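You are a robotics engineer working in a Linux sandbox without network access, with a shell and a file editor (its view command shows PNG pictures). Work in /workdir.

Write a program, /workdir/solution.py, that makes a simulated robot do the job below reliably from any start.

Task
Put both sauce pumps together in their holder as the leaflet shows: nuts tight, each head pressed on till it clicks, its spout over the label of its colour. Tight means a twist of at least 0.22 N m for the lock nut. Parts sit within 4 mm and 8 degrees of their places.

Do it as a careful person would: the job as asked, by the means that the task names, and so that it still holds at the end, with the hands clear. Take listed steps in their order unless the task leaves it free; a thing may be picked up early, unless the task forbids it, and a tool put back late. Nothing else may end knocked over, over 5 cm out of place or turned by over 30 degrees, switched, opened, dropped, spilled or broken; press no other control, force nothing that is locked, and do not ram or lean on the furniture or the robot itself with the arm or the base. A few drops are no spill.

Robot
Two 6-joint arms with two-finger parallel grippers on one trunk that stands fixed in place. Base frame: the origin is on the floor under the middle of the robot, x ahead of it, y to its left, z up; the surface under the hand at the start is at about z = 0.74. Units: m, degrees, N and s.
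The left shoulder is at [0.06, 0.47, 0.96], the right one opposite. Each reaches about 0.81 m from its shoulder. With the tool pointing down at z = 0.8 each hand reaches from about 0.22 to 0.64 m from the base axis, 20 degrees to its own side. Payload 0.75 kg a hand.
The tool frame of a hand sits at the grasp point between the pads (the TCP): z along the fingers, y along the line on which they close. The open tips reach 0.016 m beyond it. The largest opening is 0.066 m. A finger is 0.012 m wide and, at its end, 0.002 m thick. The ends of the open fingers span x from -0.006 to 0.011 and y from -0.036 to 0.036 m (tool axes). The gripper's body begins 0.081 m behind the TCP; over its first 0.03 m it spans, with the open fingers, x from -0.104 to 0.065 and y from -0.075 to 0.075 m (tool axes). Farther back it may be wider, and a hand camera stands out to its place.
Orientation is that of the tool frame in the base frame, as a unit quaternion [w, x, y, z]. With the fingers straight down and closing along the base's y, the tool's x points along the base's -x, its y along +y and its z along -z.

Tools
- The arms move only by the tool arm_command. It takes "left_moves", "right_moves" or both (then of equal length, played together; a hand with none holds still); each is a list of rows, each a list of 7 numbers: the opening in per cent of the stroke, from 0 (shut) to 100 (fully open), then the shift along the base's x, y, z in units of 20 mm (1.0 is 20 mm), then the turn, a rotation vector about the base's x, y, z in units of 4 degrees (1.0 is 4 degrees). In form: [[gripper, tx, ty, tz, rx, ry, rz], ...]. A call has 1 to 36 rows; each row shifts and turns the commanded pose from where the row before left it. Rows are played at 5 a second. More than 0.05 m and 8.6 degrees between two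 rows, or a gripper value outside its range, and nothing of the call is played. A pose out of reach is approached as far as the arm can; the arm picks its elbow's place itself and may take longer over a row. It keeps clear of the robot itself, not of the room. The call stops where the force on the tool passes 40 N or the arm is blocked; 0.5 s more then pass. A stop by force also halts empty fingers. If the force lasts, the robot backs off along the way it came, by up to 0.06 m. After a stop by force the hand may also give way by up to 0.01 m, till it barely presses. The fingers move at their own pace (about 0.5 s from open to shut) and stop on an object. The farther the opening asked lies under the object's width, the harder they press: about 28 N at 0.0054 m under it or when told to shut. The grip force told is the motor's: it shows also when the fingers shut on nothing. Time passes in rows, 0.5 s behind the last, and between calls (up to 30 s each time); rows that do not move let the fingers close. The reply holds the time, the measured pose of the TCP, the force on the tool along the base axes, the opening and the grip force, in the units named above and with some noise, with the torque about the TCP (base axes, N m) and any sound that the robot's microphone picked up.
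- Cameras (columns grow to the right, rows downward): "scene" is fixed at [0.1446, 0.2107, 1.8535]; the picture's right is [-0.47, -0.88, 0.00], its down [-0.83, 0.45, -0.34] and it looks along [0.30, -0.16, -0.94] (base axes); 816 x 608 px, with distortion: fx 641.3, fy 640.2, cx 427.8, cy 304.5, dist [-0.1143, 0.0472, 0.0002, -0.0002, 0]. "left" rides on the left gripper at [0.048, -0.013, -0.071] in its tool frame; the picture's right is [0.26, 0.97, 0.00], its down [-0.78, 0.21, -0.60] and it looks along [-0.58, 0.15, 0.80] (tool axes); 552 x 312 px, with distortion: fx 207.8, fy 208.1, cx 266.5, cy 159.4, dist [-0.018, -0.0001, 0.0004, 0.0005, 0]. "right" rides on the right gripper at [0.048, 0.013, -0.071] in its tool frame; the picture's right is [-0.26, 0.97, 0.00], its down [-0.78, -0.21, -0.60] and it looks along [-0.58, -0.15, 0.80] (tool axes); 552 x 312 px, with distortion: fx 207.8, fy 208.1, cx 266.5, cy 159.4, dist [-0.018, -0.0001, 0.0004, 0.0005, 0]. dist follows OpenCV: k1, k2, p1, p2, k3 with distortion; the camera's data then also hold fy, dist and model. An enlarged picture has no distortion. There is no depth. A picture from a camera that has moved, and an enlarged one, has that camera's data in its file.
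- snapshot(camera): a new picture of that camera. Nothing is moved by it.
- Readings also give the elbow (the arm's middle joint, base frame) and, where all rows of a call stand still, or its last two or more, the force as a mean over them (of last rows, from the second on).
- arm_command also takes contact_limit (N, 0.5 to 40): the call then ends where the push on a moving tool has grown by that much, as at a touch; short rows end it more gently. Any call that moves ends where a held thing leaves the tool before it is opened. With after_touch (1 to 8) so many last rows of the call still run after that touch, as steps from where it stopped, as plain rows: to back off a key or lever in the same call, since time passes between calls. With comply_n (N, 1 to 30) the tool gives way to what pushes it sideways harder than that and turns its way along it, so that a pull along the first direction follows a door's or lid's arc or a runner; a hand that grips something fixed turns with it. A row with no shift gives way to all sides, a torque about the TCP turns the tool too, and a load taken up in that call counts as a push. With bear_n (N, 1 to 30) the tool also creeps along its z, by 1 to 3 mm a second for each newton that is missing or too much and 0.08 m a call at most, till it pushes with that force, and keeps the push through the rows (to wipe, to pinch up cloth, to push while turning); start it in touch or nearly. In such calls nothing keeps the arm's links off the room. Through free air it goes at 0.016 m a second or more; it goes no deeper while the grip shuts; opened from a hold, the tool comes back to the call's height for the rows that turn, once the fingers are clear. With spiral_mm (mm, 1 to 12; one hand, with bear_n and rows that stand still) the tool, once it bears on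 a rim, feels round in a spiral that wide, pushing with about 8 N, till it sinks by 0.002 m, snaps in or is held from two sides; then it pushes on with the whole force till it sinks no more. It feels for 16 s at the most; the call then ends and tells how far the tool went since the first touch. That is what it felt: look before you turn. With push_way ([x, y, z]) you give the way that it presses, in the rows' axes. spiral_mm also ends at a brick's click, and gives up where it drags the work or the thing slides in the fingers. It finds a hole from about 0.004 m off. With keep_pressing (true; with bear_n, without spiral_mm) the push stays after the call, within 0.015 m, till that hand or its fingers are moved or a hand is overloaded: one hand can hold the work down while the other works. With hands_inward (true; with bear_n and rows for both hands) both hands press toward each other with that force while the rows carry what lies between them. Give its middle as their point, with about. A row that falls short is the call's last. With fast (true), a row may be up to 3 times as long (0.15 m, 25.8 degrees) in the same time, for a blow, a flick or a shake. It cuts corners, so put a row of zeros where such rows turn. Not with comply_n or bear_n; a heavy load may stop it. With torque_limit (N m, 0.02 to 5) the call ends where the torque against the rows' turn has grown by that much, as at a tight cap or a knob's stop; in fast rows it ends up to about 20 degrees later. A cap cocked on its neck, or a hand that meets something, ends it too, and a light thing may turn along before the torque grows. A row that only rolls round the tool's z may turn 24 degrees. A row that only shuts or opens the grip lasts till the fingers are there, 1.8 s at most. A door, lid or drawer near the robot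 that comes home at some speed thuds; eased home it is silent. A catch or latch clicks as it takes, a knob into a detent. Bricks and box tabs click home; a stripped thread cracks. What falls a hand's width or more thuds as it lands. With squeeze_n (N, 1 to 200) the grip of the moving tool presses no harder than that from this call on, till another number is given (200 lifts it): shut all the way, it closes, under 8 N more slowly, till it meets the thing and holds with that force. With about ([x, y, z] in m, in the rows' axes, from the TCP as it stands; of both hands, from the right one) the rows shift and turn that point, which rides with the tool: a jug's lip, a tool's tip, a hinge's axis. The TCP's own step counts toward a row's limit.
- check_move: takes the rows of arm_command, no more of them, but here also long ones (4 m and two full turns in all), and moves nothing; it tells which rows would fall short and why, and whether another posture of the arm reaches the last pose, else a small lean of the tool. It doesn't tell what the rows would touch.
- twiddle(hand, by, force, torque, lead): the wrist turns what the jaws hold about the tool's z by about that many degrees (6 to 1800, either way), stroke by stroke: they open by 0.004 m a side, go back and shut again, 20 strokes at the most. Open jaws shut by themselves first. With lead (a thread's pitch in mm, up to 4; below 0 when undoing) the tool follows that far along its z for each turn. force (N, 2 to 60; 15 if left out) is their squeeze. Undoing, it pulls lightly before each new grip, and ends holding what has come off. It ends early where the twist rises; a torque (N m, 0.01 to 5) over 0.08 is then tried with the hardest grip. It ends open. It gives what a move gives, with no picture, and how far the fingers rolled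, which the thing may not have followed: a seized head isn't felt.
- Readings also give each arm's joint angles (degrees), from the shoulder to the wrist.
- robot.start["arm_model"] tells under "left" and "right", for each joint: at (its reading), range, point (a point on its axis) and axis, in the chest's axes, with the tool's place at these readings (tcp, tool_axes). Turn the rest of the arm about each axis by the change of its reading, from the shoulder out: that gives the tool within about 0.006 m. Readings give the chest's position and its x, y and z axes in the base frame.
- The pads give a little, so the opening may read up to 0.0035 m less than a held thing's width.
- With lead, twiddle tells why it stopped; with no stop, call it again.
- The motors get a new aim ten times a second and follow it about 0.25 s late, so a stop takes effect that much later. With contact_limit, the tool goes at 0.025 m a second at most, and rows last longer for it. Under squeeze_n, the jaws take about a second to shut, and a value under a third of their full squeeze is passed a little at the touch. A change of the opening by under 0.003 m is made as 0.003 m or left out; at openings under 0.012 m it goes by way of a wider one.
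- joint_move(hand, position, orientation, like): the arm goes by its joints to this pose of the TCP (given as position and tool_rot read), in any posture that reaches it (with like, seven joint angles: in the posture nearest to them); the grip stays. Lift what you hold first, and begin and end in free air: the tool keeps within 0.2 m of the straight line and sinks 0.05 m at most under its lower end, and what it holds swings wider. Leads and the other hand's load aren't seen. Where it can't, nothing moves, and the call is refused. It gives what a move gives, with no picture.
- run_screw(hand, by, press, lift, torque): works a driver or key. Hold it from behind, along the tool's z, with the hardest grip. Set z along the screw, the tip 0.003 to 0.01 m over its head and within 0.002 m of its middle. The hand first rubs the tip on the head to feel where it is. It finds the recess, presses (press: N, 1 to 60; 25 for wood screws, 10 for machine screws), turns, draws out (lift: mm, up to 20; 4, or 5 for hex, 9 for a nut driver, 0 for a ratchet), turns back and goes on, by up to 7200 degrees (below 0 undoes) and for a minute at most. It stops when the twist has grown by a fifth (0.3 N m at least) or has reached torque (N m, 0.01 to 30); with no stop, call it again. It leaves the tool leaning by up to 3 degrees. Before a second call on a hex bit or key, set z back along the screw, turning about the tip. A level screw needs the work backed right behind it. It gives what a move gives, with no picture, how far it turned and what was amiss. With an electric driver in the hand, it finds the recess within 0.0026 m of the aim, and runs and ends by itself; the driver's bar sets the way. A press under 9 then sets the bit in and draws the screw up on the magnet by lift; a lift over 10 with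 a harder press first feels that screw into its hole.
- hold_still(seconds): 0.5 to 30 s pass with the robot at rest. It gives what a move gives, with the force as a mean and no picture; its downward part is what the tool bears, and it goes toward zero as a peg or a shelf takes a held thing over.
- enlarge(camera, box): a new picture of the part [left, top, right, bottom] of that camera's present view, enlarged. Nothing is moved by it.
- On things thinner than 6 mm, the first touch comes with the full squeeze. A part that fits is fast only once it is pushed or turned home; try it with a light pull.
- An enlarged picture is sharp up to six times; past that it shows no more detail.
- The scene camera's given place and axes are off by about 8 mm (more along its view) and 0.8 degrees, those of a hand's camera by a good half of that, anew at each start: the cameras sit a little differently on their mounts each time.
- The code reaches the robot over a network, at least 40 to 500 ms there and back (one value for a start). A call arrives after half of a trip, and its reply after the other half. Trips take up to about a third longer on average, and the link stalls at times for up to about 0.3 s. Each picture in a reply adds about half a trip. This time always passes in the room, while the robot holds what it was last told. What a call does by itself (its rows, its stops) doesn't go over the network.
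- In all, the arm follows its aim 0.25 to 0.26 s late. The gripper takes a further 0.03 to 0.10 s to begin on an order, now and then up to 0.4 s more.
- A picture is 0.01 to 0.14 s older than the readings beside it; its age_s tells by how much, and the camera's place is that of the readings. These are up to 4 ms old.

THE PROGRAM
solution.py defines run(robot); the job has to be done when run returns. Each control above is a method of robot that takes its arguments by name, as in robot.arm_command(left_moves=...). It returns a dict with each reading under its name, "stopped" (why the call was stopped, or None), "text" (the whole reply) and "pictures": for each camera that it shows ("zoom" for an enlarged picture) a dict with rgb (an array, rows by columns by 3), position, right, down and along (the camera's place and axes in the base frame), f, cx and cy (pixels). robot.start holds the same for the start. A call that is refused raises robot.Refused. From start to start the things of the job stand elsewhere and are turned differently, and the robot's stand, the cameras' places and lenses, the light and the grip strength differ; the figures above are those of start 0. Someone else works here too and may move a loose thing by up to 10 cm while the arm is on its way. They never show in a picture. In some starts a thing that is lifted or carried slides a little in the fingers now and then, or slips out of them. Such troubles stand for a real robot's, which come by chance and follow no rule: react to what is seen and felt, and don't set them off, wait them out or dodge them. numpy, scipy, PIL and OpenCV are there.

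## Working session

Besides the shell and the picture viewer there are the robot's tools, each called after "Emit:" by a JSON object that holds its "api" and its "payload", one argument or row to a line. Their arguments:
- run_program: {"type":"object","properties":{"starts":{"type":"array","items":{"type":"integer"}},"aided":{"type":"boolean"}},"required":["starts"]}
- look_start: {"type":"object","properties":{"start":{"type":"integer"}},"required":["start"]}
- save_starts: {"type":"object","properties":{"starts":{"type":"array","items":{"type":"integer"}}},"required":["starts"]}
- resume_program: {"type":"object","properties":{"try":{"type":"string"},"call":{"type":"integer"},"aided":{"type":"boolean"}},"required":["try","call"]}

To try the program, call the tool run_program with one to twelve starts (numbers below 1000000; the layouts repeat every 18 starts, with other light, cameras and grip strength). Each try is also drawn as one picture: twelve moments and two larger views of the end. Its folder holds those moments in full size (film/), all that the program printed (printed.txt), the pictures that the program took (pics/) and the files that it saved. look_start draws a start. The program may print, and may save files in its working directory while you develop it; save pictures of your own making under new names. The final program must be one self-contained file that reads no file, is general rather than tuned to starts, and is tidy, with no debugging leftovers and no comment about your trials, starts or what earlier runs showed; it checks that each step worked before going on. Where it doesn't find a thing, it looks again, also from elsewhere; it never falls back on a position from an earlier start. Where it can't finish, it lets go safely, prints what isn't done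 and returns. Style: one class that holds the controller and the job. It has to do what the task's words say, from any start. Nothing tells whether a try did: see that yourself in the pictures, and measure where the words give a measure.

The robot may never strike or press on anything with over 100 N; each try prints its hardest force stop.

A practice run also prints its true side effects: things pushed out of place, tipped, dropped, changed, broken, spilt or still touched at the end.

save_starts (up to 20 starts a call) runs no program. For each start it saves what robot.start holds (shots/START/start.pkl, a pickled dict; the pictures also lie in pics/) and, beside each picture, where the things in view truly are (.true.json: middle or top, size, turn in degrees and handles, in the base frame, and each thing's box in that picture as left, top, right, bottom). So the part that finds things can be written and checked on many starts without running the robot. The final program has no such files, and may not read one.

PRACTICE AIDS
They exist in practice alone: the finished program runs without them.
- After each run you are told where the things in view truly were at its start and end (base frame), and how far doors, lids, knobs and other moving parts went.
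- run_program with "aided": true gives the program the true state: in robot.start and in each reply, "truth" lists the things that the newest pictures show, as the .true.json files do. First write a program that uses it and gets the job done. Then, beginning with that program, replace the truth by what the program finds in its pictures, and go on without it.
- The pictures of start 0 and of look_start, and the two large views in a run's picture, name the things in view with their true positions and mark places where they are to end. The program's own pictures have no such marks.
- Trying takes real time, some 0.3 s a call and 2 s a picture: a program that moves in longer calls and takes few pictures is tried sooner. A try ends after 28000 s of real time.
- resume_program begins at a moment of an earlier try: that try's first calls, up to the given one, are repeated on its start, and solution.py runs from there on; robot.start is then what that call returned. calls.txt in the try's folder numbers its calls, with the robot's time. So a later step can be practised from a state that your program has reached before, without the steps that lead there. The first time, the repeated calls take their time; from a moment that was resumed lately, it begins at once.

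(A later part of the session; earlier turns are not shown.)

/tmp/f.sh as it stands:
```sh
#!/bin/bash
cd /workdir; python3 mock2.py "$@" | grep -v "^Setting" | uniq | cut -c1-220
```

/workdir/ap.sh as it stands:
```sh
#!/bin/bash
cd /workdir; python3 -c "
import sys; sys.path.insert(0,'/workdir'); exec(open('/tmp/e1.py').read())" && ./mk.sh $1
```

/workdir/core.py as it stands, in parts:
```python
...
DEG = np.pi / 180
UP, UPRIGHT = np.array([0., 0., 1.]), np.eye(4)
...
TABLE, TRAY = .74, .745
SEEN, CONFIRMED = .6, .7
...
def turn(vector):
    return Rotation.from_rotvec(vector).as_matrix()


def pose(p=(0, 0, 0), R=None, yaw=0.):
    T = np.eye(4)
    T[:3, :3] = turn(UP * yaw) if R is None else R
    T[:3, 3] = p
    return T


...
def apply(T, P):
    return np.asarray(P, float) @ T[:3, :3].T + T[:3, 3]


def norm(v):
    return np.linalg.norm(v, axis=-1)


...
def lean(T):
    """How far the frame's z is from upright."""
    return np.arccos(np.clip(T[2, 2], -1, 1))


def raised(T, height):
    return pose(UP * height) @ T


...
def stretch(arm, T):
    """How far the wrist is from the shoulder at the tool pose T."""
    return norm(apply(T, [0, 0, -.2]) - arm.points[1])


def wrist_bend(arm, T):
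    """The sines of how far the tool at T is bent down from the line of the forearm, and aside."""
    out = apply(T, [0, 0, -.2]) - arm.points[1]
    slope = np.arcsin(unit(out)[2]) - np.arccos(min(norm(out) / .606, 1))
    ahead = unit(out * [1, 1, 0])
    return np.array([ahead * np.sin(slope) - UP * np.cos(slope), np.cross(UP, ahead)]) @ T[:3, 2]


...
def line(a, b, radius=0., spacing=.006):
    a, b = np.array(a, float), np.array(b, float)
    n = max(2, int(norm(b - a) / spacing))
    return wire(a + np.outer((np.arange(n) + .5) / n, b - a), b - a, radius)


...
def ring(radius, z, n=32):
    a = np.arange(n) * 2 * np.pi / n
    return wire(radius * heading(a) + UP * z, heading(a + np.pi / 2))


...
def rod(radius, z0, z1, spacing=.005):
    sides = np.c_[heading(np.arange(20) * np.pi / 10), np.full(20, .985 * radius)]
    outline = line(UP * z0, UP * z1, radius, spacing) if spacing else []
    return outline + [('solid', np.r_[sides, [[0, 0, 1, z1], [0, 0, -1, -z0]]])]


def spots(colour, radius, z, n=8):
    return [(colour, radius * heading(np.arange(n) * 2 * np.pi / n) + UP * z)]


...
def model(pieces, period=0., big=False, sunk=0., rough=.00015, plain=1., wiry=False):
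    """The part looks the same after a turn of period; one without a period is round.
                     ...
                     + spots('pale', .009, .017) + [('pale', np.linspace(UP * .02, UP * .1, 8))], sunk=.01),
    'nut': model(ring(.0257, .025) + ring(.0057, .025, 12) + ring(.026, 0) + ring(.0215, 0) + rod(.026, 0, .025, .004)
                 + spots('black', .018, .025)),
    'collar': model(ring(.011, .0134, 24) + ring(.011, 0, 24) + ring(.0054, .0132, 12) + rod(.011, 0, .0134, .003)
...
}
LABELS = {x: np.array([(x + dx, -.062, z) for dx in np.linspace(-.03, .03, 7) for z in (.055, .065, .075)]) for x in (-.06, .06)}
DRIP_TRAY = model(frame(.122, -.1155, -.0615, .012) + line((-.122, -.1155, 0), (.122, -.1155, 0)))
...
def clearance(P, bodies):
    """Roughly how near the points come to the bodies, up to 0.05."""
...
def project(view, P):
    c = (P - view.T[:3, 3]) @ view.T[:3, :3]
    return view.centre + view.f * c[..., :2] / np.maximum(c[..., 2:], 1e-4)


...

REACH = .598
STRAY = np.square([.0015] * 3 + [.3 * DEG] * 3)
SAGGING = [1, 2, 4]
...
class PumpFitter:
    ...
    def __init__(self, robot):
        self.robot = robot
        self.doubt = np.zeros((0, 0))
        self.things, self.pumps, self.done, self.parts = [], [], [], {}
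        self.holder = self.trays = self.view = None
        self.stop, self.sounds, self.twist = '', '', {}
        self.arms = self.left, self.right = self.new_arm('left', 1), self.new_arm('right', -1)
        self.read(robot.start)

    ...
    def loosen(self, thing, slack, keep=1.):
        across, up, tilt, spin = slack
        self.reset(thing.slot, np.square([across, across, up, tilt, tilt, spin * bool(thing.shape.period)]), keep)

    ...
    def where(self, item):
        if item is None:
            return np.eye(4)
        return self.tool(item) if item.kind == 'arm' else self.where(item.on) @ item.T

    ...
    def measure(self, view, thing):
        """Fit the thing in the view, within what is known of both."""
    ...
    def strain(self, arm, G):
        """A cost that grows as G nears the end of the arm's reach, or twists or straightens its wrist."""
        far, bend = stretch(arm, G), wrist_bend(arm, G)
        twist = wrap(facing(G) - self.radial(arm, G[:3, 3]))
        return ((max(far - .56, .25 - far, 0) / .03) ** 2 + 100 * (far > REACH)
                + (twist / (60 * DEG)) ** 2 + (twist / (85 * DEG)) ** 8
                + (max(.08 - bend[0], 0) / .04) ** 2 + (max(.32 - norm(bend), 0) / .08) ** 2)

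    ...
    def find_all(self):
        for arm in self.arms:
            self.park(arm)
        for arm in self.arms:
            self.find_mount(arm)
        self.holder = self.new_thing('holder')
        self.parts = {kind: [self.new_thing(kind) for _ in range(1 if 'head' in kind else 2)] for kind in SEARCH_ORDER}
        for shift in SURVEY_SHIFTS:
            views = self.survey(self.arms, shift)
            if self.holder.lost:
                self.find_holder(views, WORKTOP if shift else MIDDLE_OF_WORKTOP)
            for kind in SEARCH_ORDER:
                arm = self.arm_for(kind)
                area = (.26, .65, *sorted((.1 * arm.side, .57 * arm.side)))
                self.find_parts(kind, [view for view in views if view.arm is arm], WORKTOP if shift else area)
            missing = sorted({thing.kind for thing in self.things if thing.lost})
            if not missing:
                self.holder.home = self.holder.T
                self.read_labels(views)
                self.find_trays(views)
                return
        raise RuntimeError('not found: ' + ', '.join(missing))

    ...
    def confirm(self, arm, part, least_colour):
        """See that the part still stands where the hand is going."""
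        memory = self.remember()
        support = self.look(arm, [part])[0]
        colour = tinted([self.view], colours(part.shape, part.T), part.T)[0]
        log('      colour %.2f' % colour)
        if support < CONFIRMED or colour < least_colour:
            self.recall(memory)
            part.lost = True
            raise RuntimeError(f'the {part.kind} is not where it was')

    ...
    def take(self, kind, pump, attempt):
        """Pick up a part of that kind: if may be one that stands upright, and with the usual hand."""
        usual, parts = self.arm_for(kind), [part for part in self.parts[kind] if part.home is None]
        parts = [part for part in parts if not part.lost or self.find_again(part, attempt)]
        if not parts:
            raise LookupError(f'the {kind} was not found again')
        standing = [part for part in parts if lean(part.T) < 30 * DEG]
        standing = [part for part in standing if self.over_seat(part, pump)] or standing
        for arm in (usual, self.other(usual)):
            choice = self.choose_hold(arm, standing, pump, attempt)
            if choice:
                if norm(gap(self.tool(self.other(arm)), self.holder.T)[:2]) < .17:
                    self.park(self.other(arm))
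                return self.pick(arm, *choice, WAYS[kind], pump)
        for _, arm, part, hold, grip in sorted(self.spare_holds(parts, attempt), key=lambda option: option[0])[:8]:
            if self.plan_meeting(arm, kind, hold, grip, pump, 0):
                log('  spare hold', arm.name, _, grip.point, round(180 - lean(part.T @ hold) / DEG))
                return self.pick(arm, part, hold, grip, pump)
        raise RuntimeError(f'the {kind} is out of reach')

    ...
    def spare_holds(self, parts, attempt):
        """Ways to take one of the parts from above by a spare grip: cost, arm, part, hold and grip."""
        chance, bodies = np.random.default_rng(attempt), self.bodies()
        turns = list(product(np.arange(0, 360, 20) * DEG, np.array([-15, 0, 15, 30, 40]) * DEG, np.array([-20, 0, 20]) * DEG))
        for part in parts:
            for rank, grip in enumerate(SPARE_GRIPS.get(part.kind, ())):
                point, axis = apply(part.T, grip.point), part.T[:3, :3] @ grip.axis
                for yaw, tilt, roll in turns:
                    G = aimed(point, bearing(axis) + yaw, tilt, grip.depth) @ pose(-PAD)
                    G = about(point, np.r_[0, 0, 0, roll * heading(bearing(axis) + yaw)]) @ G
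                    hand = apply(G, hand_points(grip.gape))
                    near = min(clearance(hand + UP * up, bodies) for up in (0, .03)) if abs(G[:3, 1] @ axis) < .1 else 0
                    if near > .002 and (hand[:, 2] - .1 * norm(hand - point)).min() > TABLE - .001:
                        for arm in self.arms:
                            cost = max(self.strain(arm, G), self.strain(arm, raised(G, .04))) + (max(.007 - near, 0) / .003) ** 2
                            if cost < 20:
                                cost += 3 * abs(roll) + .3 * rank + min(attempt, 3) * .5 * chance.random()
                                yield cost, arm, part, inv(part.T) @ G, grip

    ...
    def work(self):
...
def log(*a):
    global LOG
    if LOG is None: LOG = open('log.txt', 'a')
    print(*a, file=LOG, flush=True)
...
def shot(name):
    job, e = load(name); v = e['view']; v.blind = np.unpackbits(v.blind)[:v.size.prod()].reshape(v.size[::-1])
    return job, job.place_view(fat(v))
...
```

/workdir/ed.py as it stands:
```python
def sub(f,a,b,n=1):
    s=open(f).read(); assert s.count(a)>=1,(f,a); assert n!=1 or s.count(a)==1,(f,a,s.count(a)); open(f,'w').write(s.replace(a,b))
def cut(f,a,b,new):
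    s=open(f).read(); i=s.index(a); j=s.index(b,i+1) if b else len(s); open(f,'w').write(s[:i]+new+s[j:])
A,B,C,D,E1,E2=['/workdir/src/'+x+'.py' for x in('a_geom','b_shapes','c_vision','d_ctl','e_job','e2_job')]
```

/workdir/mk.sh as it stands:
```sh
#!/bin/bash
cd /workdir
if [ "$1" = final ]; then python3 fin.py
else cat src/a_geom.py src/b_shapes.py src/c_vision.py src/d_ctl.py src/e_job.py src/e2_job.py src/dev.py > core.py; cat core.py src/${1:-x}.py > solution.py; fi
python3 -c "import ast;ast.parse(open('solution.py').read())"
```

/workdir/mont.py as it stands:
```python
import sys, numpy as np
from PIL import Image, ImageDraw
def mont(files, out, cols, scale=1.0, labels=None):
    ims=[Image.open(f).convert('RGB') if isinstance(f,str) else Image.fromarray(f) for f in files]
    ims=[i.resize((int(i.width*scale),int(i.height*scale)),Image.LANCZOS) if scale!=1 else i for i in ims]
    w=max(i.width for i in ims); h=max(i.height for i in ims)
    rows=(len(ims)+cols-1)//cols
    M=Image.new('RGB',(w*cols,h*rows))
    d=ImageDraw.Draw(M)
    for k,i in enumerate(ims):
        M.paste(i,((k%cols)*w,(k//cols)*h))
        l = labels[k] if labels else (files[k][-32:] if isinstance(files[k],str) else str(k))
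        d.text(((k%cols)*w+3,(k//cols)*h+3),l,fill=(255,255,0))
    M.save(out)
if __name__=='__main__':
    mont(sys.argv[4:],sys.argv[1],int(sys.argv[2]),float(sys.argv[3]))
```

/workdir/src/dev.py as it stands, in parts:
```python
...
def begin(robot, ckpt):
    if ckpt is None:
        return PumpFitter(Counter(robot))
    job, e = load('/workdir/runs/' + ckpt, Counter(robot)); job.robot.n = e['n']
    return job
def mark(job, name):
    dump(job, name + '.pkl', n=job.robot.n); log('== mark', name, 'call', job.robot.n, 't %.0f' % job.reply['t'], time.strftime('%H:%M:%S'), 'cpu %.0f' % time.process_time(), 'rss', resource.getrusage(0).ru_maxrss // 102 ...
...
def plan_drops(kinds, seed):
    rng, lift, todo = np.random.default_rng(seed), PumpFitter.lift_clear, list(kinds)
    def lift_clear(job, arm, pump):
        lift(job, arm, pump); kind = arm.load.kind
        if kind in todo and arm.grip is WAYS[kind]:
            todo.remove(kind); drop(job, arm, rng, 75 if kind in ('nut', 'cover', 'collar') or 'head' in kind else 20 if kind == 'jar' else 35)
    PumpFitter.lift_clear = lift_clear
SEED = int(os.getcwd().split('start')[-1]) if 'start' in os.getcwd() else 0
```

```bash
cd /workdir && grep -n " nut \|examine\|SPILL\|HOLDING" runs/039_start0/log.txt runs/039_start3/log.txt runs/039_start6/log.txt runs/039_start9/log.txt | grep -i "nut\|examine" | cut -c1-190 | head -70
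```

```text
runs/039_start0/log.txt:64:  examine [0.48 0.54] [ 388.15 -378.96  744.82] 0 
runs/039_start0/log.txt:65:  examine [0.5  0.57] [ 388.14 -378.96  747.82] 0 
runs/039_start0/log.txt:66:  examine [0.84 0.9 ] [ 391.56 -379.44  770.74] 179 
runs/039_start0/log.txt:67:  examine [0.46 0.44] [ 391.04 -397.74  764.12] 90 
runs/039_start0/log.txt:68:  examine [0.34 0.32] [ 385.2  -360.2   764.13] 90 
runs/039_start0/log.txt:69:  examine [0.38 0.41] [ 388.15 -378.96  744.82] 0 
runs/039_start0/log.txt:70:  examine [0.47 0.48] [ 388.14 -378.96  747.82] 0 
runs/039_start0/log.txt:71:  examine [0.78 0.79] [ 392.06 -379.37  770.2 ] 179 
runs/039_start0/log.txt:72:  examine [0.35 0.37] [ 385.2  -360.2   764.13] 90 
runs/039_start0/log.txt:73:  examine [0.34 0.41] [ 391.04 -397.74  764.12] 90 
runs/039_start0/log.txt:99:   look 117 r nut 0.79 n71 s2.4 [ 1.   3.2 -0.   0.1  0.   0. ] T[0 81 -0 y-90 t0 z0.745]
runs/039_start0/log.txt:101:   look 119 r nut 0.77 n70 s1.3 [ 0.   0.1  0.   0.  -0.   0. ] T[0 81 -0 y-90 t0 z0.745]
runs/039_start0/log.txt:104:SPILL nut [ 449.23 -387.36  843.24] h 0.11
runs/039_start0/log.txt:120:  examine [0.81 0.76] [ 451.52 -385.83  744.62] 0 T[-2 73 -0 y-90 t0 z0.745]
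runs/039_start0/log.txt:121:  examine [0.79 0.76] [ 451.51 -385.83  743.12] 2 T[-1 73 1 y-90 t0 z0.745]
runs/039_start0/log.txt:122:  examine [0.58 0.6 ] [ 451.26 -386.6   769.85] 180 T[-1 74 -0 y-90 t0 z0.745]
runs/039_start0/log.txt:123:  examine [0.41 0.41] [ 438.76 -386.6   770.84] 90 T[-1 74 -14 y-90 t0 z0.745]
runs/039_start0/log.txt:124:  examine [0.81 0.76] [ 451.52 -385.83  744.62] 0 T[-2 73 -0 y-90 t0 z0.745]
runs/039_start0/log.txt:125:  examine [0.79 0.76] [ 451.51 -385.83  743.12] 2 T[-1 73 1 y-90 t0 z0.745]
runs/039_start0/log.txt:126:  examine [0.58 0.6 ] [ 451.26 -386.6   769.85] 180 T[-1 74 -0 y-90 t0 z0.745]
runs/039_start0/log.txt:127:  examine [0.41 0.51] [ 463.76 -386.6   770.87] 90 T[-1 74 -14 y-90 t0 z0.745]
runs/039_start0/log.txt:129:   look 155 r nut 0.73 n71 s1.6 [ 0.5  1.7 -0.   0.1  0.  -0. ] T[-2 71 -0 y-90 t0 z0.745]
runs/039_start0/log.txt:131:   look 157 r nut 0.74 n69 s1.3 [-0.   0.1  0.   0.1  0.  -0. ] T[-2 71 -0 y-90 t0 z0.745]
runs/039_start0/log.txt:134:   look 165 r nut 0.69 n54 s1.0 [ 0.  -0.4  0.7 -0.8  1.   0. ] T[-6 71 -38 y-90 t0 z0.745]
runs/039_start0/log.txt:135:HOLDING right nut usual [-0.32 -0.52  0.76  0.34  0.4  -0.  ]
runs/039_start0/log.txt:136:   look 168 r nut 0.72 n54 s0.7 [-0.  -0.   0.   0.2  0.   0. ] T[87 -152 -226 y-90 t0 z0.745]
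runs/039_start0/log.txt:137:      moved nut (0.82, 2.0)
runs/039_start0/log.txt:138:   look 169 l nut 0.87 n44 s1.3 [-0.5 -0.5 -0.5 -0.3 -0.6 -0. ] T[88 -152 -226 y-90 t0 z0.745]
runs/039_start0/log.txt:139:== mark nut call 177 t 466 15:45:14 cpu 79 rss 258
runs/039_start0/log.txt:164:  examine [0.32 0.29] [ 526.37 -572.95  743.89] 1 T[5 3 -45 y-4 t95 z0.728]
runs/039_start0/log.txt:165:  examine [0.4  0.45] [ 526.37 -573.    746.89] 1 T[5 3 -48 y-4 t95 z0.728]
runs/039_start0/log.txt:166:  examine [0.72 0.84] [ 538.21 -526.26  755.81] 96 T[4 4 -1 y-4 t95 z0.728]
runs/039_start0/log.txt:167:  examine [0.32 0.29] [ 526.37 -572.95  743.89] 1 T[5 3 -45 y-4 t95 z0.728]
runs/039_start0/log.txt:168:  examine [0.4  0.45] [ 526.37 -573.    746.89] 1 T[5 3 -48 y-4 t95 z0.728]
runs/039_start0/log.txt:169:  examine [0.56 0.63] [ 518.32 -622.48  746.39] 102 T[-11 9 13 y-4 t95 z0.728]
runs/039_start3/log.txt:70:  examine [0.46 0.51] [ 392.22 -323.47  744.92] 0 
runs/039_start3/log.txt:71:  examine [0.48 0.7 ] [ 394.53 -324.64  735.85] 1 
runs/039_start3/log.txt:72:  examine [0.88 0.9 ] [ 395.   -324.01  771.2 ] 179 
runs/039_start3/log.txt:73:  examine [0.38 0.38] [ 377.79 -335.83  764.22] 90 
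runs/039_start3/log.txt:74:  examine [0.44 0.46] [ 406.64 -311.1   764.23] 90 
runs/039_start3/log.txt:75:  examine [0.42 0.4 ] [ 392.22 -323.47  744.92] 0 
runs/039_start3/log.txt:76:  examine [0.45 0.47] [ 392.22 -323.47  747.92] 0 
runs/039_start3/log.txt:77:  examine [0.73 0.84] [ 395.59 -324.07  770.73] 180 
runs/039_start3/log.txt:78:  examine [0.35 0.42] [ 406.64 -311.1   764.23] 90 
runs/039_start3/log.txt:79:  examine [0.38 0.41] [ 377.79 -335.83  764.22] 90 
runs/039_start3/log.txt:103:   look 119 r nut 0.80 n71 s1.2 [-0.4  1.6  0.   0.   0.   0. ] T[-1 -1 -0 y-90 t0 z0.745]
runs/039_start3/log.txt:105:   look 121 r nut 0.79 n71 s0.7 [-0.   0.1  0.   0.   0.   0. ] T[-1 -1 -0 y-90 t0 z0.745]
runs/039_start3/log.txt:108:SPILL nut [ 458.86 -271.79  836.15] h 0.10
runs/039_start3/log.txt:130:  examine [0.34 0.35] [ 523.   -270.45  744.06] 1 T[-2 -0 14 y-140 t90 z0.739]
runs/039_start3/log.txt:131:  examine [0.47 0.51] [ 523.03 -270.48  747.06] 1 T[-2 -0 11 y-140 t90 z0.739]
runs/039_start3/log.txt:132:  examine [0.42 0.36] [ 523.23 -270.73  769.06] 179 T[-2 -0 14 y-140 t90 z0.739]
runs/039_start3/log.txt:133:  examine [0.6  0.91] [ 515.27 -261.18  770.94] 90 T[-2 -0 0 y-140 t90 z0.739]
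runs/039_start3/log.txt:134:  examine [0.34 0.35] [ 523.   -270.45  744.06] 1 T[-2 -0 14 y-140 t90 z0.739]
runs/039_start3/log.txt:135:  examine [0.47 0.51] [ 523.03 -270.48  747.06] 1 T[-2 -0 11 y-140 t90 z0.739]
runs/039_start3/log.txt:136:  examine [0.42 0.36] [ 523.23 -270.73  769.06] 179 T[-2 -0 14 y-140 t90 z0.739]
runs/039_start3/log.txt:137:  examine [0.76 0.7 ] [ 531.25 -280.04  770.49] 90 T[-2 -1 1 y-140 t90 z0.739]
runs/039_start3/log.txt:142:   look 157 r nut 0.61 n91 s1.4 [-0.3 -1.   0.1 -0.2 -0.1  0. ] T[-2 1 0 y-140 t90 z0.739]
runs/039_start3/log.txt:144:TROUBLE the nut is not where it was
runs/039_start3/log.txt:165:  examine [0.39 0.41] [ 523.61 -271.64  744.41] 0 T[-3 1 14 y-140 t90 z0.739]
runs/039_start3/log.txt:166:  examine [0.47 0.47] [ 523.62 -271.66  747.41] 0 T[-3 1 11 y-140 t90 z0.739]
runs/039_start3/log.txt:167:  examine [0.44 0.4 ] [ 523.71 -271.76  769.41] 180 T[-3 1 14 y-140 t90 z0.739]
runs/039_start3/log.txt:168:  examine [0.6  0.92] [ 514.74 -261.23  770.68] 89 T[-2 -0 0 y-140 t90 z0.739]
runs/039_start3/log.txt:169:  examine [0.39 0.41] [ 523.61 -271.64  744.41] 0 T[-3 1 14 y-140 t90 z0.739]
runs/039_start3/log.txt:170:  examine [0.47 0.47] [ 523.62 -271.66  747.41] 0 T[-3 1 11 y-140 t90 z0.739]
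runs/039_start3/log.txt:171:  examine [0.44 0.4 ] [ 523.71 -271.76  769.41] 180 T[-3 1 14 y-140 t90 z0.739]
runs/039_start3/log.txt:172:  examine [0.75 0.94] [ 530.87 -280.81  771.04] 90 T[-2 0 -0 y-140 t90 z0.739]
runs/039_start3/log.txt:180:   look 183 r nut 0.74 n69 s0.6 [-0.2  0.   0.   0.1  0.1  0.1] T[-2 0 -0 y-140 t90 z0.739]
runs/039_start3/log.txt:182:   look 185 r nut 0.72 n72 s1.4 [ 0.  -0.  -0.4  0.1  0.   0.1] T[-2 0 0 y-140 t90 z0.739]
runs/039_start3/log.txt:185:   look 191 r nut 0.67 n60 s0.5 [ 0.6  0.3 -0.4  0.2  0.2  0.1] T[-1 1 -0 y-141 t90 z0.773]
runs/039_start3/log.txt:187:   look 195 r nut 0.70 n60 s0.5 [ 0.   0.1 -0.   0.   0.  -0. ] T[-0 -2 -3 y-123 t106 z1.051]
```

```bash
cd /workdir && python3 mont.py v/a.png 2 1 runs/039_start0/o/117.jpg runs/039_start0/o/155.jpg runs/039_start3/o/183.jpg runs/039_start3/o/157.jpg
```

```text
(no output)
```

View /workdir/v/a.png

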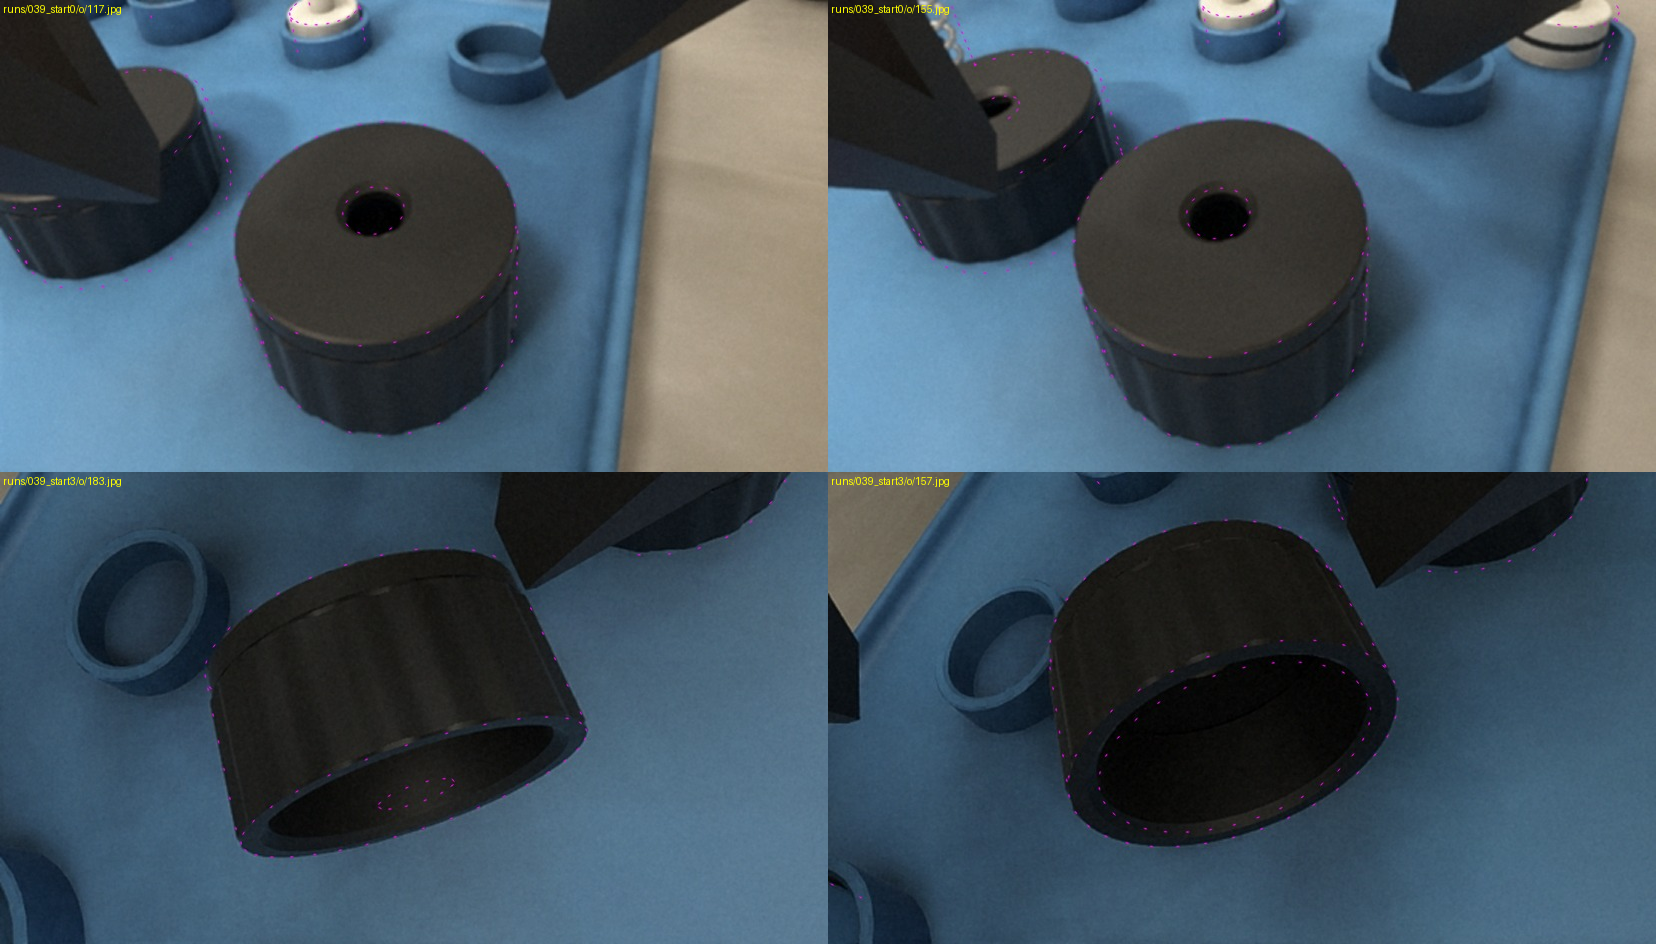

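```bash
cd /workdir && cat > t18.py <<'EOF'
import core,re,glob
from core import *
core.log=lambda *a: None
def nutm(hole,mouth,top=.025,bot=0):
    p=ring(.0257,.025)+ring(.026,0)+line(UP*0,UP*.025,.026,.004)+rod(.026,bot,top,0)
    if hole: p+=ring(*hole,12)
    if mouth: p+=ring(*mouth)
    return model(p+spots('black',.018,.025))
V={'plain':nutm(None,None),'old':nutm((.0057,.025),(.0215,0)),'cham':nutm((.007,.025),None),'c68':nutm((.0068,.025),None),'low':nutm((.0055,.0238),None,.0238),'low2':nutm((.0055,.0235),None,.0235),'mid':nutm((.0052,.0243),None,.0243)}
rows=[]
for f in sorted(glob.glob('runs/035_start*/log.txt')):
    d=os.path.dirname(f); L=[l for l in open(f) if re.match(r'\s+look \d+ r nut',l)]
    for l in L[:3]:
        n=int(l.split()[1])
        try: job,v=shot(d+'/o/%03d.pkl'%n)
        except Exception as e: continue
        t=min(job.parts['nut'],key=lambda t: norm(project(v,job.where(t)[:3,3])-v.size/2))
        r=[]
        for k,m in V.items():
            t.shape=m; x=job.measure(v,t); r.append(x.support if x else 0)
        rows.append(r)
rows=np.array(rows); print(list(V)); print(np.median(rows,0)); print(rows.min(0)); print(len(rows))
EOF
python3 t18.py
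```

```text
['plain', 'old', 'cham', 'c68', 'low', 'low2', 'mid']
[0.89 0.77 0.84 0.83 0.88 0.86 0.84]
[0.78 0.68 0.69 0.7  0.78 0.74 0.75]
36
```

```bash
cd /workdir && for s in 6 9; do grep -A40 "SPILL nut" runs/039_start$s/log.txt | grep "examine\|look\|HOLD\|TROUBLE" | cut -c1-150 | head -14; done; ls runs/039_start3/o | tr '\n' ' ' | sed 's/[0-9]*.jpg//g'; echo; ls runs | grep 038 | tr '\n' ' '; grep -h "SPILL nut" runs/038*/log.txt
```

```text
TROUBLE dropped on purpose
  examine [0.81 0.71] [ 458.69 -397.63  744.53] 0 T[-8 85 -0 y-90 t0 z0.745]
  examine [0.79 0.68] [ 459.12 -397.49  743.04] 3 T[-7 84 1 y-90 t0 z0.745]
  examine [0.63 0.54] [ 458.92 -397.42  767.28] 179 T[-8 84 2 y-90 t0 z0.745]
  examine [0.39 0.34] [ 446.2  -398.25  770.78] 90 T[-8 85 -14 y-90 t0 z0.745]
  examine [0.81 0.71] [ 458.69 -397.63  744.53] 0 T[-8 85 -0 y-90 t0 z0.745]
  examine [0.79 0.68] [ 459.12 -397.49  743.04] 3 T[-7 84 1 y-90 t0 z0.745]
  examine [0.63 0.54] [ 458.92 -397.42  767.28] 179 T[-8 84 2 y-90 t0 z0.745]
  examine [0.39 0.31] [ 471.2  -398.25  770.82] 90 T[-8 85 -14 y-90 t0 z0.745]
   look 198 r nut 0.75 n70 s2.5 [ 2.6  3.4  0.   0.1 -0.   0. ] T[-10 81 -0 y-90 t0 z0.745]
   look 200 r nut 0.70 n70 s1.4 [ 0.1  0.3  0.   0.1 -0.   0. ] T[-10 81 -0 y-90 t0 z0.745]
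TROUBLE the nut is not where it was
TROUBLE dropped on purpose
  examine [0.87 0.77] [ 379.64 -330.62  744.64] 0 T[-3 -3 -0 y-101 t0 z0.745]
  examine [0.86 0.83] [ 380.03 -330.19  744.33] 3 T[-2 -4 0 y-101 t0 z0.745]
  examine [0.6  0.57] [ 379.43 -330.5   768.54] 178 T[-3 -4 1 y-101 t0 z0.745]
  examine [0.43 0.34] [ 367.33 -331.21  770.77] 90 T[-3 -3 -14 y-101 t0 z0.745]
  examine [0.87 0.77] [ 379.64 -330.62  744.64] 0 T[-3 -3 -0 y-101 t0 z0.745]
  examine [0.86 0.83] [ 380.03 -330.19  744.33] 3 T[-2 -4 0 y-101 t0 z0.745]
  examine [0.6  0.57] [ 379.43 -330.5   768.54] 178 T[-3 -4 1 y-101 t0 z0.745]
  examine [0.4  0.48] [ 392.33 -331.21  770.79] 90 T[-3 -3 -14 y-101 t0 z0.745]
   look 182 r nut 0.80 n65 s3.1 [0.4 0.7 0.5 0.8 0.  0. ] T[-3 -4 -0 y-101 t0 z0.745]
   look 184 r nut 0.81 n70 s4.0 [ 0.5  0.6  0.1 -0.6  0.6 -0. ] T[-3 -5 -0 y-101 t0 z0.745]
   look 191 r nut 0.78 n52 s0.7 [ 0.3 -0.3  0.3 -0.6  0.8 -0. ] T[-3 -5 -1 y-102 t0 z0.781]
HOLDING right nut usual [-0.23  0.08  0.99 -0.18 -0.48 -0.  ]
   look 194 r nut 0.74 n52 s0.4 [-0. -0. -0. -0.  0. -0.] T[-2 -4 -1 y-142 t2 z0.970]
 042.pkl  044.pkl  078.pkl  079.pkl  081.pkl  083.pkl  088.pkl  092.pkl  095.pkl  097.pkl  105.pkl  108.pkl  109.pkl  119.pkl  121.pkl  154.pkl  155.pkl  157.pkl  180.pkl  181.pkl  183.pkl  185.pkl  191.pkl  195.pkl  198.pkl  200.pkl  209.pkl  212.pkl  213.pkl  223.pkl  225.pkl  258.pkl  259.pkl  262.pkl  263.pkl 
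038_start0 038_start2 038_start5 038_start6 038_start7 038_start9 SPILL nut [ 0.42 -0.43  0.84] h 0.09
SPILL nut [ 0.54 -0.15  0.83] h 0.06
SPILL nut [ 0.43 -0.49  0.82] h 0.07
SPILL nut [ 0.53 -0.16  0.84] h 0.05
SPILL nut [ 0.44 -0.47  0.82] h 0.06
SPILL nut [ 0.47 -0.12  0.87] h 0.11
```

```bash
cd /workdir && cat > t19.py <<'EOF'
import core,re,glob
from core import *
core.log=lambda *a: None
def nutm(hole,mouth,top=.025,bot=0):
    p=ring(.0257,.025)+ring(.026,0)+line(UP*0,UP*.025,.026,.004)+rod(.026,bot,top,0)
    if hole: p+=ring(*hole,12)
    if mouth: p+=ring(*mouth)
    return model(p+spots('black',.018,.025))
h=(.0055,.0238)
V={str(m):nutm(h,m,.0238,m[1]) for m in[(.0215,0),(.022,0),(.0225,0),(.023,0),(.0235,0),(.0215,.001),(.0215,.002),(.021,.002),(.022,.001),(.0205,.002)]}
FL=pose(UP*.0125)@pose(R=turn([np.pi,0,0]))@pose(UP*-.0125)
for k,m in V.items():
  out=[]
  for flip in(0,1):
    r=[]
    for n in(154,155,157,180,181,183,185,191):
        job,v=shot('runs/039_start3/o/%03d.pkl'%n)
        t=min(job.parts['nut'],key=lambda t: abs(job.where(t)[2,2])); t.shape=m
        right=job.where(t)[1,2]<0
        if right==bool(flip): t.T=t.T@FL
        job.loosen(t,(.001,.001,DEG,0))
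        x=job.measure(v,t); r.append(x.support if x else 0)
    out.append(r)
  print(k,*np.array(out))
EOF
python3 t19.py
```

```text
(0.0215, 0) [0.59 0.83 0.57 0.64 0.74 0.6  0.55 0.58] [0.77 0.7  0.66 0.78 0.94 0.73 0.73 0.69]
(0.022, 0) [0.66 0.83 0.6  0.66 0.75 0.63 0.59 0.62] [0.77 0.72 0.66 0.78 0.94 0.73 0.73 0.69]
(0.0225, 0) [0.79 0.83 0.65 0.79 0.75 0.75 0.66 0.65] [0.77 0.76 0.66 0.78 0.93 0.73 0.73 0.69]
(0.023, 0) [0.87 0.83 0.77 0.84 0.74 0.85 0.82 0.83] [0.77 0.77 0.66 0.78 0.94 0.73 0.73 0.69]
(0.0235, 0) [0.85 0.83 0.77 0.83 0.73 0.8  0.79 0.79] [0.77 0.81 0.66 0.78 0.93 0.73 0.73 0.69]
(0.0215, 0.001) [0.92 0.83 0.83 0.92 0.74 0.71 0.74 0.81] [0.77 0.74 0.66 0.78 0.72 0.73 0.73 0.69]
(0.0215, 0.002) [0.83 0.83 0.7  0.8  0.74 0.72 0.68 0.69] [0.77 0.64 0.66 0.78 0.65 0.73 0.73 0.69]
(0.021, 0.002) [0.7  0.83 0.7  0.68 0.74 0.71 0.66 0.59] [0.77 0.64 0.66 0.78 0.64 0.73 0.73 0.69]
(0.022, 0.001) [0.79 0.83 0.71 0.79 0.75 0.7  0.62 0.64] [0.77 0.74 0.66 0.78 0.71 0.73 0.73 0.69]
(0.0205, 0.002) [0.68 0.83 0.67 0.68 0.74 0.69 0.64 0.61] [0.77 0.63 0.66 0.78 0.64 0.73 0.73 0.69]
```

```bash
cd /workdir && cat > /tmp/e1.py <<'EOF'
from ed import *
sub(B,"""ring(.0257, .025) + ring(.0057, .025, 12) + ring(.026, 0) + ring(.0215, 0) + rod(.026, 0, .025, .004)
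                 + spots('black', .018, .025)),""","""ring(.0257, .025) + ring(.0055, .0238, 12) + ring(.026, 0) + ring(.0215, .001)
                 + rod(.026, .001, .0238, .0035) + spots('black', .018, .025)),""")
sub(B,"""LABELS = {""","""STANDS = {kind: model(rod(radius, 0, height, 0)) for kind, radius, height in (
    ('barrel', .02, .016), ('ball', .0105, .005), ('spring', .009, .025), ('plunger', .016, .01), ('red head', .004, .01))}
LABELS = {""")
sub(D,"""REACH = .598
""","""REACH, ELBOW_ROOM = .598, .6
HAND_CORNERS = np.array(list(product((-.1, .04), (-.075, .075), (-.08, -.2))))
""")
sub(D,'''"""A cost that grows as G nears the end of the arm's reach, or twists or straightens its wrist."""
        far, bend = stretch(arm, G), wrist_bend(arm, G)
''','''"""A cost that grows as G nears the end of the arm's reach or of the worktop, or twists or straightens the wrist."""
        far, bend, aside = stretch(arm, G), wrist_bend(arm, G), abs(apply(G, HAND_CORNERS)[:, 1]).max()
''')
sub(D,"""+ 100 * (far > REACH)
""","""+ 100 * (far > REACH) + (max(aside - ELBOW_ROOM, 0) / .015) ** 2
""")
sub(D,"self.things, self.pumps, self.done, self.parts = [], [], [], {}","self.things, self.stands, self.pumps, self.done, self.parts = [], [], [], [], {}")
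sub(E1,"""                self.holder.home = self.holder.T
""","""                self.holder.home = self.holder.T
                self.stands = [(STANDS[part.kind], part.T) for part in self.things if part.kind in STANDS]
""")
sub(E2,"if support < CONFIRMED or colour < least_colour:","if support < (CONFIRMED if lean(part.T) < 30 * DEG else SEEN) or colour < least_colour:")
sub(E2,"key=lambda option: option[0])[:8]:\n            if self.plan_meeting","key=lambda option: option[0])[:40]:\n            if self.plan_meeting")
sub(E2,"""                    if near > .002 and (hand[:, 2] - .1 * norm(hand - point)).min() > TABLE - .001:
                        for arm in self.arms:
                            cost = max(self.strain(arm, G), self.strain(arm, raised(G, .04))) + (max(.007 - near, 0) / .003) ** 2
""","""                    if near > .002 and (hand[:, 2] - .1 * norm(hand - point)).min() > TABLE - .001:
                        cramped = (max(.007 - near, 0) / .003) ** 2 + (max(.005 - clearance(hand, self.stands), 0) / .002) ** 2
                        for arm in self.arms:
                            cost = max(self.strain(arm, G), self.strain(arm, raised(G, .04))) + cramped
""")
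EOF
cat > src/xd.py <<'EOF'
def run(robot):
    job = begin(robot, None)
    plan_drops([['red head', 'plunger'], ['yellow head', 'collar'], ['red head', 'spring'], ['yellow head', 'nut']][SEED % 4], SEED)
    try:
        job.work()
    except Exception:
        log(traceback.format_exc())
    mark(job, 'end')
EOF
./ap.sh xd && (python3 mock.py 0 1 2>&1 | tail -20 | cut -c1-200) && /tmp/f.sh red_head,spring 0 2
```

```text
Both pumps are put together.
   t 1495 calls 413 cpu 25 stretch 0.598 minpitch 17 hands 0.155 ('left', ['shut_on', 'settle_at', 'approach'], array([0.36, 0.26, 0.77])) roll 87 spin 148 
layout 1
   drag [-112.   -8.    0.] left [ 0.   27.29 91.28] 1.2495253805398432
   dragged [-109.72   -7.84    0.  ] [-109.72   -7.84    0.      0.      0.      0.  ]  0.08735434345665594
     tighten left 25.0 -99.97226658548064 10.027733414519362
The nut of the yellow pump is tight; it bore a twist of 0.50 N m.
     tighten right 25.0 1.9054899598001485 111.90548995980014
The nut of the red pump is tight; it bore a twist of 0.50 N m.
     turn head left 25.0 10.027733414519362 -49.9722587511195
     turn head left 25.0 -110.94172022956143 -10.941713374077846
   push back [109.72   7.84   0.  ] 0.0
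     touch left [ 47.82 -14.62   0.  ] [-40.   61.5  45. ] -32 30 8.481834957271632 0.9403914049794684
   push back [63.75 21.89  0.  ] -5.621472329431124
     touch right [ 4.93 24.51  0.  ] [-122.    17.5   45. ] 64 30 6.629059743443254 0.10237492226064497
   push back [58.86 -2.37  0.  ] -3.3426905930965685
     touch left [ 48.59 -11.81   0.  ] [40.  61.5 45. ] -29 30 2.700970470060993 0.4375196721214719
   push back [12.15  8.98  0.  ] 2.2787842171674133
Both pumps are put together.
   t 1624 calls 468 cpu 29 stretch 0.598 minpitch 15 hands 0.196 ('left', ['repeat', 'push_holder_back', 'glide'], array([0.36, 0.14, 0.79])) roll 79 spin 150 
red head 2 0 [ 0.38 -0.35  0.77]
       meeting 72 cost 0.9
       spare hold right 2.2152927449664164 (0.05, 0, 0.018) 15
       meeting 72 cost 0.9
   t 178 calls 47 cpu 5 stretch 0.578 minpitch 33 hands 0.058 ('right', ['watch', 'travel', 'glide'], array([ 0.36, -0.09,  1.02])) roll 77 spin 108 
red head 2 1 [ 0.33 -0.31  0.77]
       meeting 72 cost 1.8
       spare hold right 0.01957657161285861 (0.05, 0, 0.018) 15
       meeting 72 cost 1.8
   t 175 calls 47 cpu 6 stretch 0.585 minpitch 32 hands 0.047 ('right', ['watch', 'travel', 'glide'], array([ 0.33, -0.18,  1.01])) roll 94 spin 108 
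red head 3 0 [ 0.49 -0.44  0.76]
       meeting 7 cost 4.0
       spare hold right 1.4257486522563754 (0.05, 0, 0.018) 15
       meeting 7 cost 4.0
   t 184 calls 47 cpu 3 stretch 0.567 minpitch 35 hands 0.054 ('right', ['watch', 'travel', 'glide'], array([ 0.31, -0.16,  1.01])) roll 60 spin 113 
red head 3 1 [ 0.33 -0.35  0.76]
       meeting 18 cost 2.0
       spare hold right 1.8826809554687736 (0.05, 0, 0.018) 0
       meeting 18 cost 2.0
   t 183 calls 49 cpu 3 stretch 0.570 minpitch 29 hands 0.057 ('right', ['shut_on', 'settle_at', 'approach'], array([ 0.34, -0.4 ,  0.77])) roll 65 spin 116 
red head 4 0 [ 0.34 -0.35  0.76]
       meeting 28 cost 1.1
       spare hold right 0.23486175055371705 (0.05, 0, 0.018) 15
       meeting 28 cost 1.1
   t 168 calls 47 cpu 4 stretch 0.571 minpitch 32 hands 0.060 ('right', ['watch', 'travel', 'glide'], array([ 0.33, -0.18,  1.01])) roll 48 spin 108 
red head 4 1 [ 0.36 -0.24  0.76]
       meeting 0 cost 20.0
       meeting 8 cost 1.2
       spare hold right 0.0021006591124610504 (0.05, 0, 0.018) 0
       meeting 8 cost 1.2
   t 172 calls 47 cpu 3 stretch 0.585 minpitch 30 hands 0.055 ('right', ['fit_part', 'hand_over', 'reorient'], array([ 0.44, -0.02,  1.08])) roll 54 spin 108 
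spring 2 0 [ 0.46 -0.19  0.76]
       meeting 73 cost 0.2
       spare hold right 2.3820354636082137 [0.   0.   0.01] 15
       meeting 73 cost 0.2
   t 180 calls 47 cpu 5 stretch 0.578 minpitch 32 hands 0.047 ('left', ['hand_over', 'take_over', 'glide'], array([0.41, 0.01, 1.11])) roll 57 spin 108 
spring 2 1 [ 0.44 -0.16  0.76]
       meeting 132 cost 0.6
       spare hold right 1.1606555213507304 [0.   0.   0.01] 20
       meeting 132 cost 0.6
   t 179 calls 47 cpu 5 stretch 0.567 minpitch 36 hands 0.049 ('left', ['hand_over', 'take_over', 'glide'], array([0.34, 0.01, 1.1 ])) roll 57 spin 108 
```

```bash
cd /workdir && cat > src/xd.py <<'EOF'
def run(robot):
    job = begin(robot, None)
    plan_drops([['red head', 'plunger'], ['yellow head', 'collar'], ['red head', 'spring'], ['yellow head', 'nut'], ['ball', 'red head'], ['jar', 'red head', 'yellow head']][SEED % 6], SEED)
    try:
        job.work()
    except Exception:
        log(traceback.format_exc())
    mark(job, 'end')
EOF
./mk.sh xd && tail -12 solution.py && du -sh runs && df -h /workdir | tail -1
```

```text
        if kind in todo and arm.grip is WAYS[kind]:
            todo.remove(kind); drop(job, arm, rng, 75 if kind in ('nut', 'cover', 'collar') or 'head' in kind else 20 if kind == 'jar' else 35)
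    PumpFitter.lift_clear = lift_clear
SEED = int(os.getcwd().split('start')[-1]) if 'start' in os.getcwd() else 0
def run(robot):
    job = begin(robot, None)
    plan_drops([['red head', 'plunger'], ['yellow head', 'collar'], ['red head', 'spring'], ['yellow head', 'nut'], ['ball', 'red head'], ['jar', 'red head', 'yellow head']][SEED % 6], SEED)
    try:
        job.work()
    except Exception:
        log(traceback.format_exc())
    mark(job, 'end')
17G	runs
/dev/vda        252G   19G   64G  23% /
```

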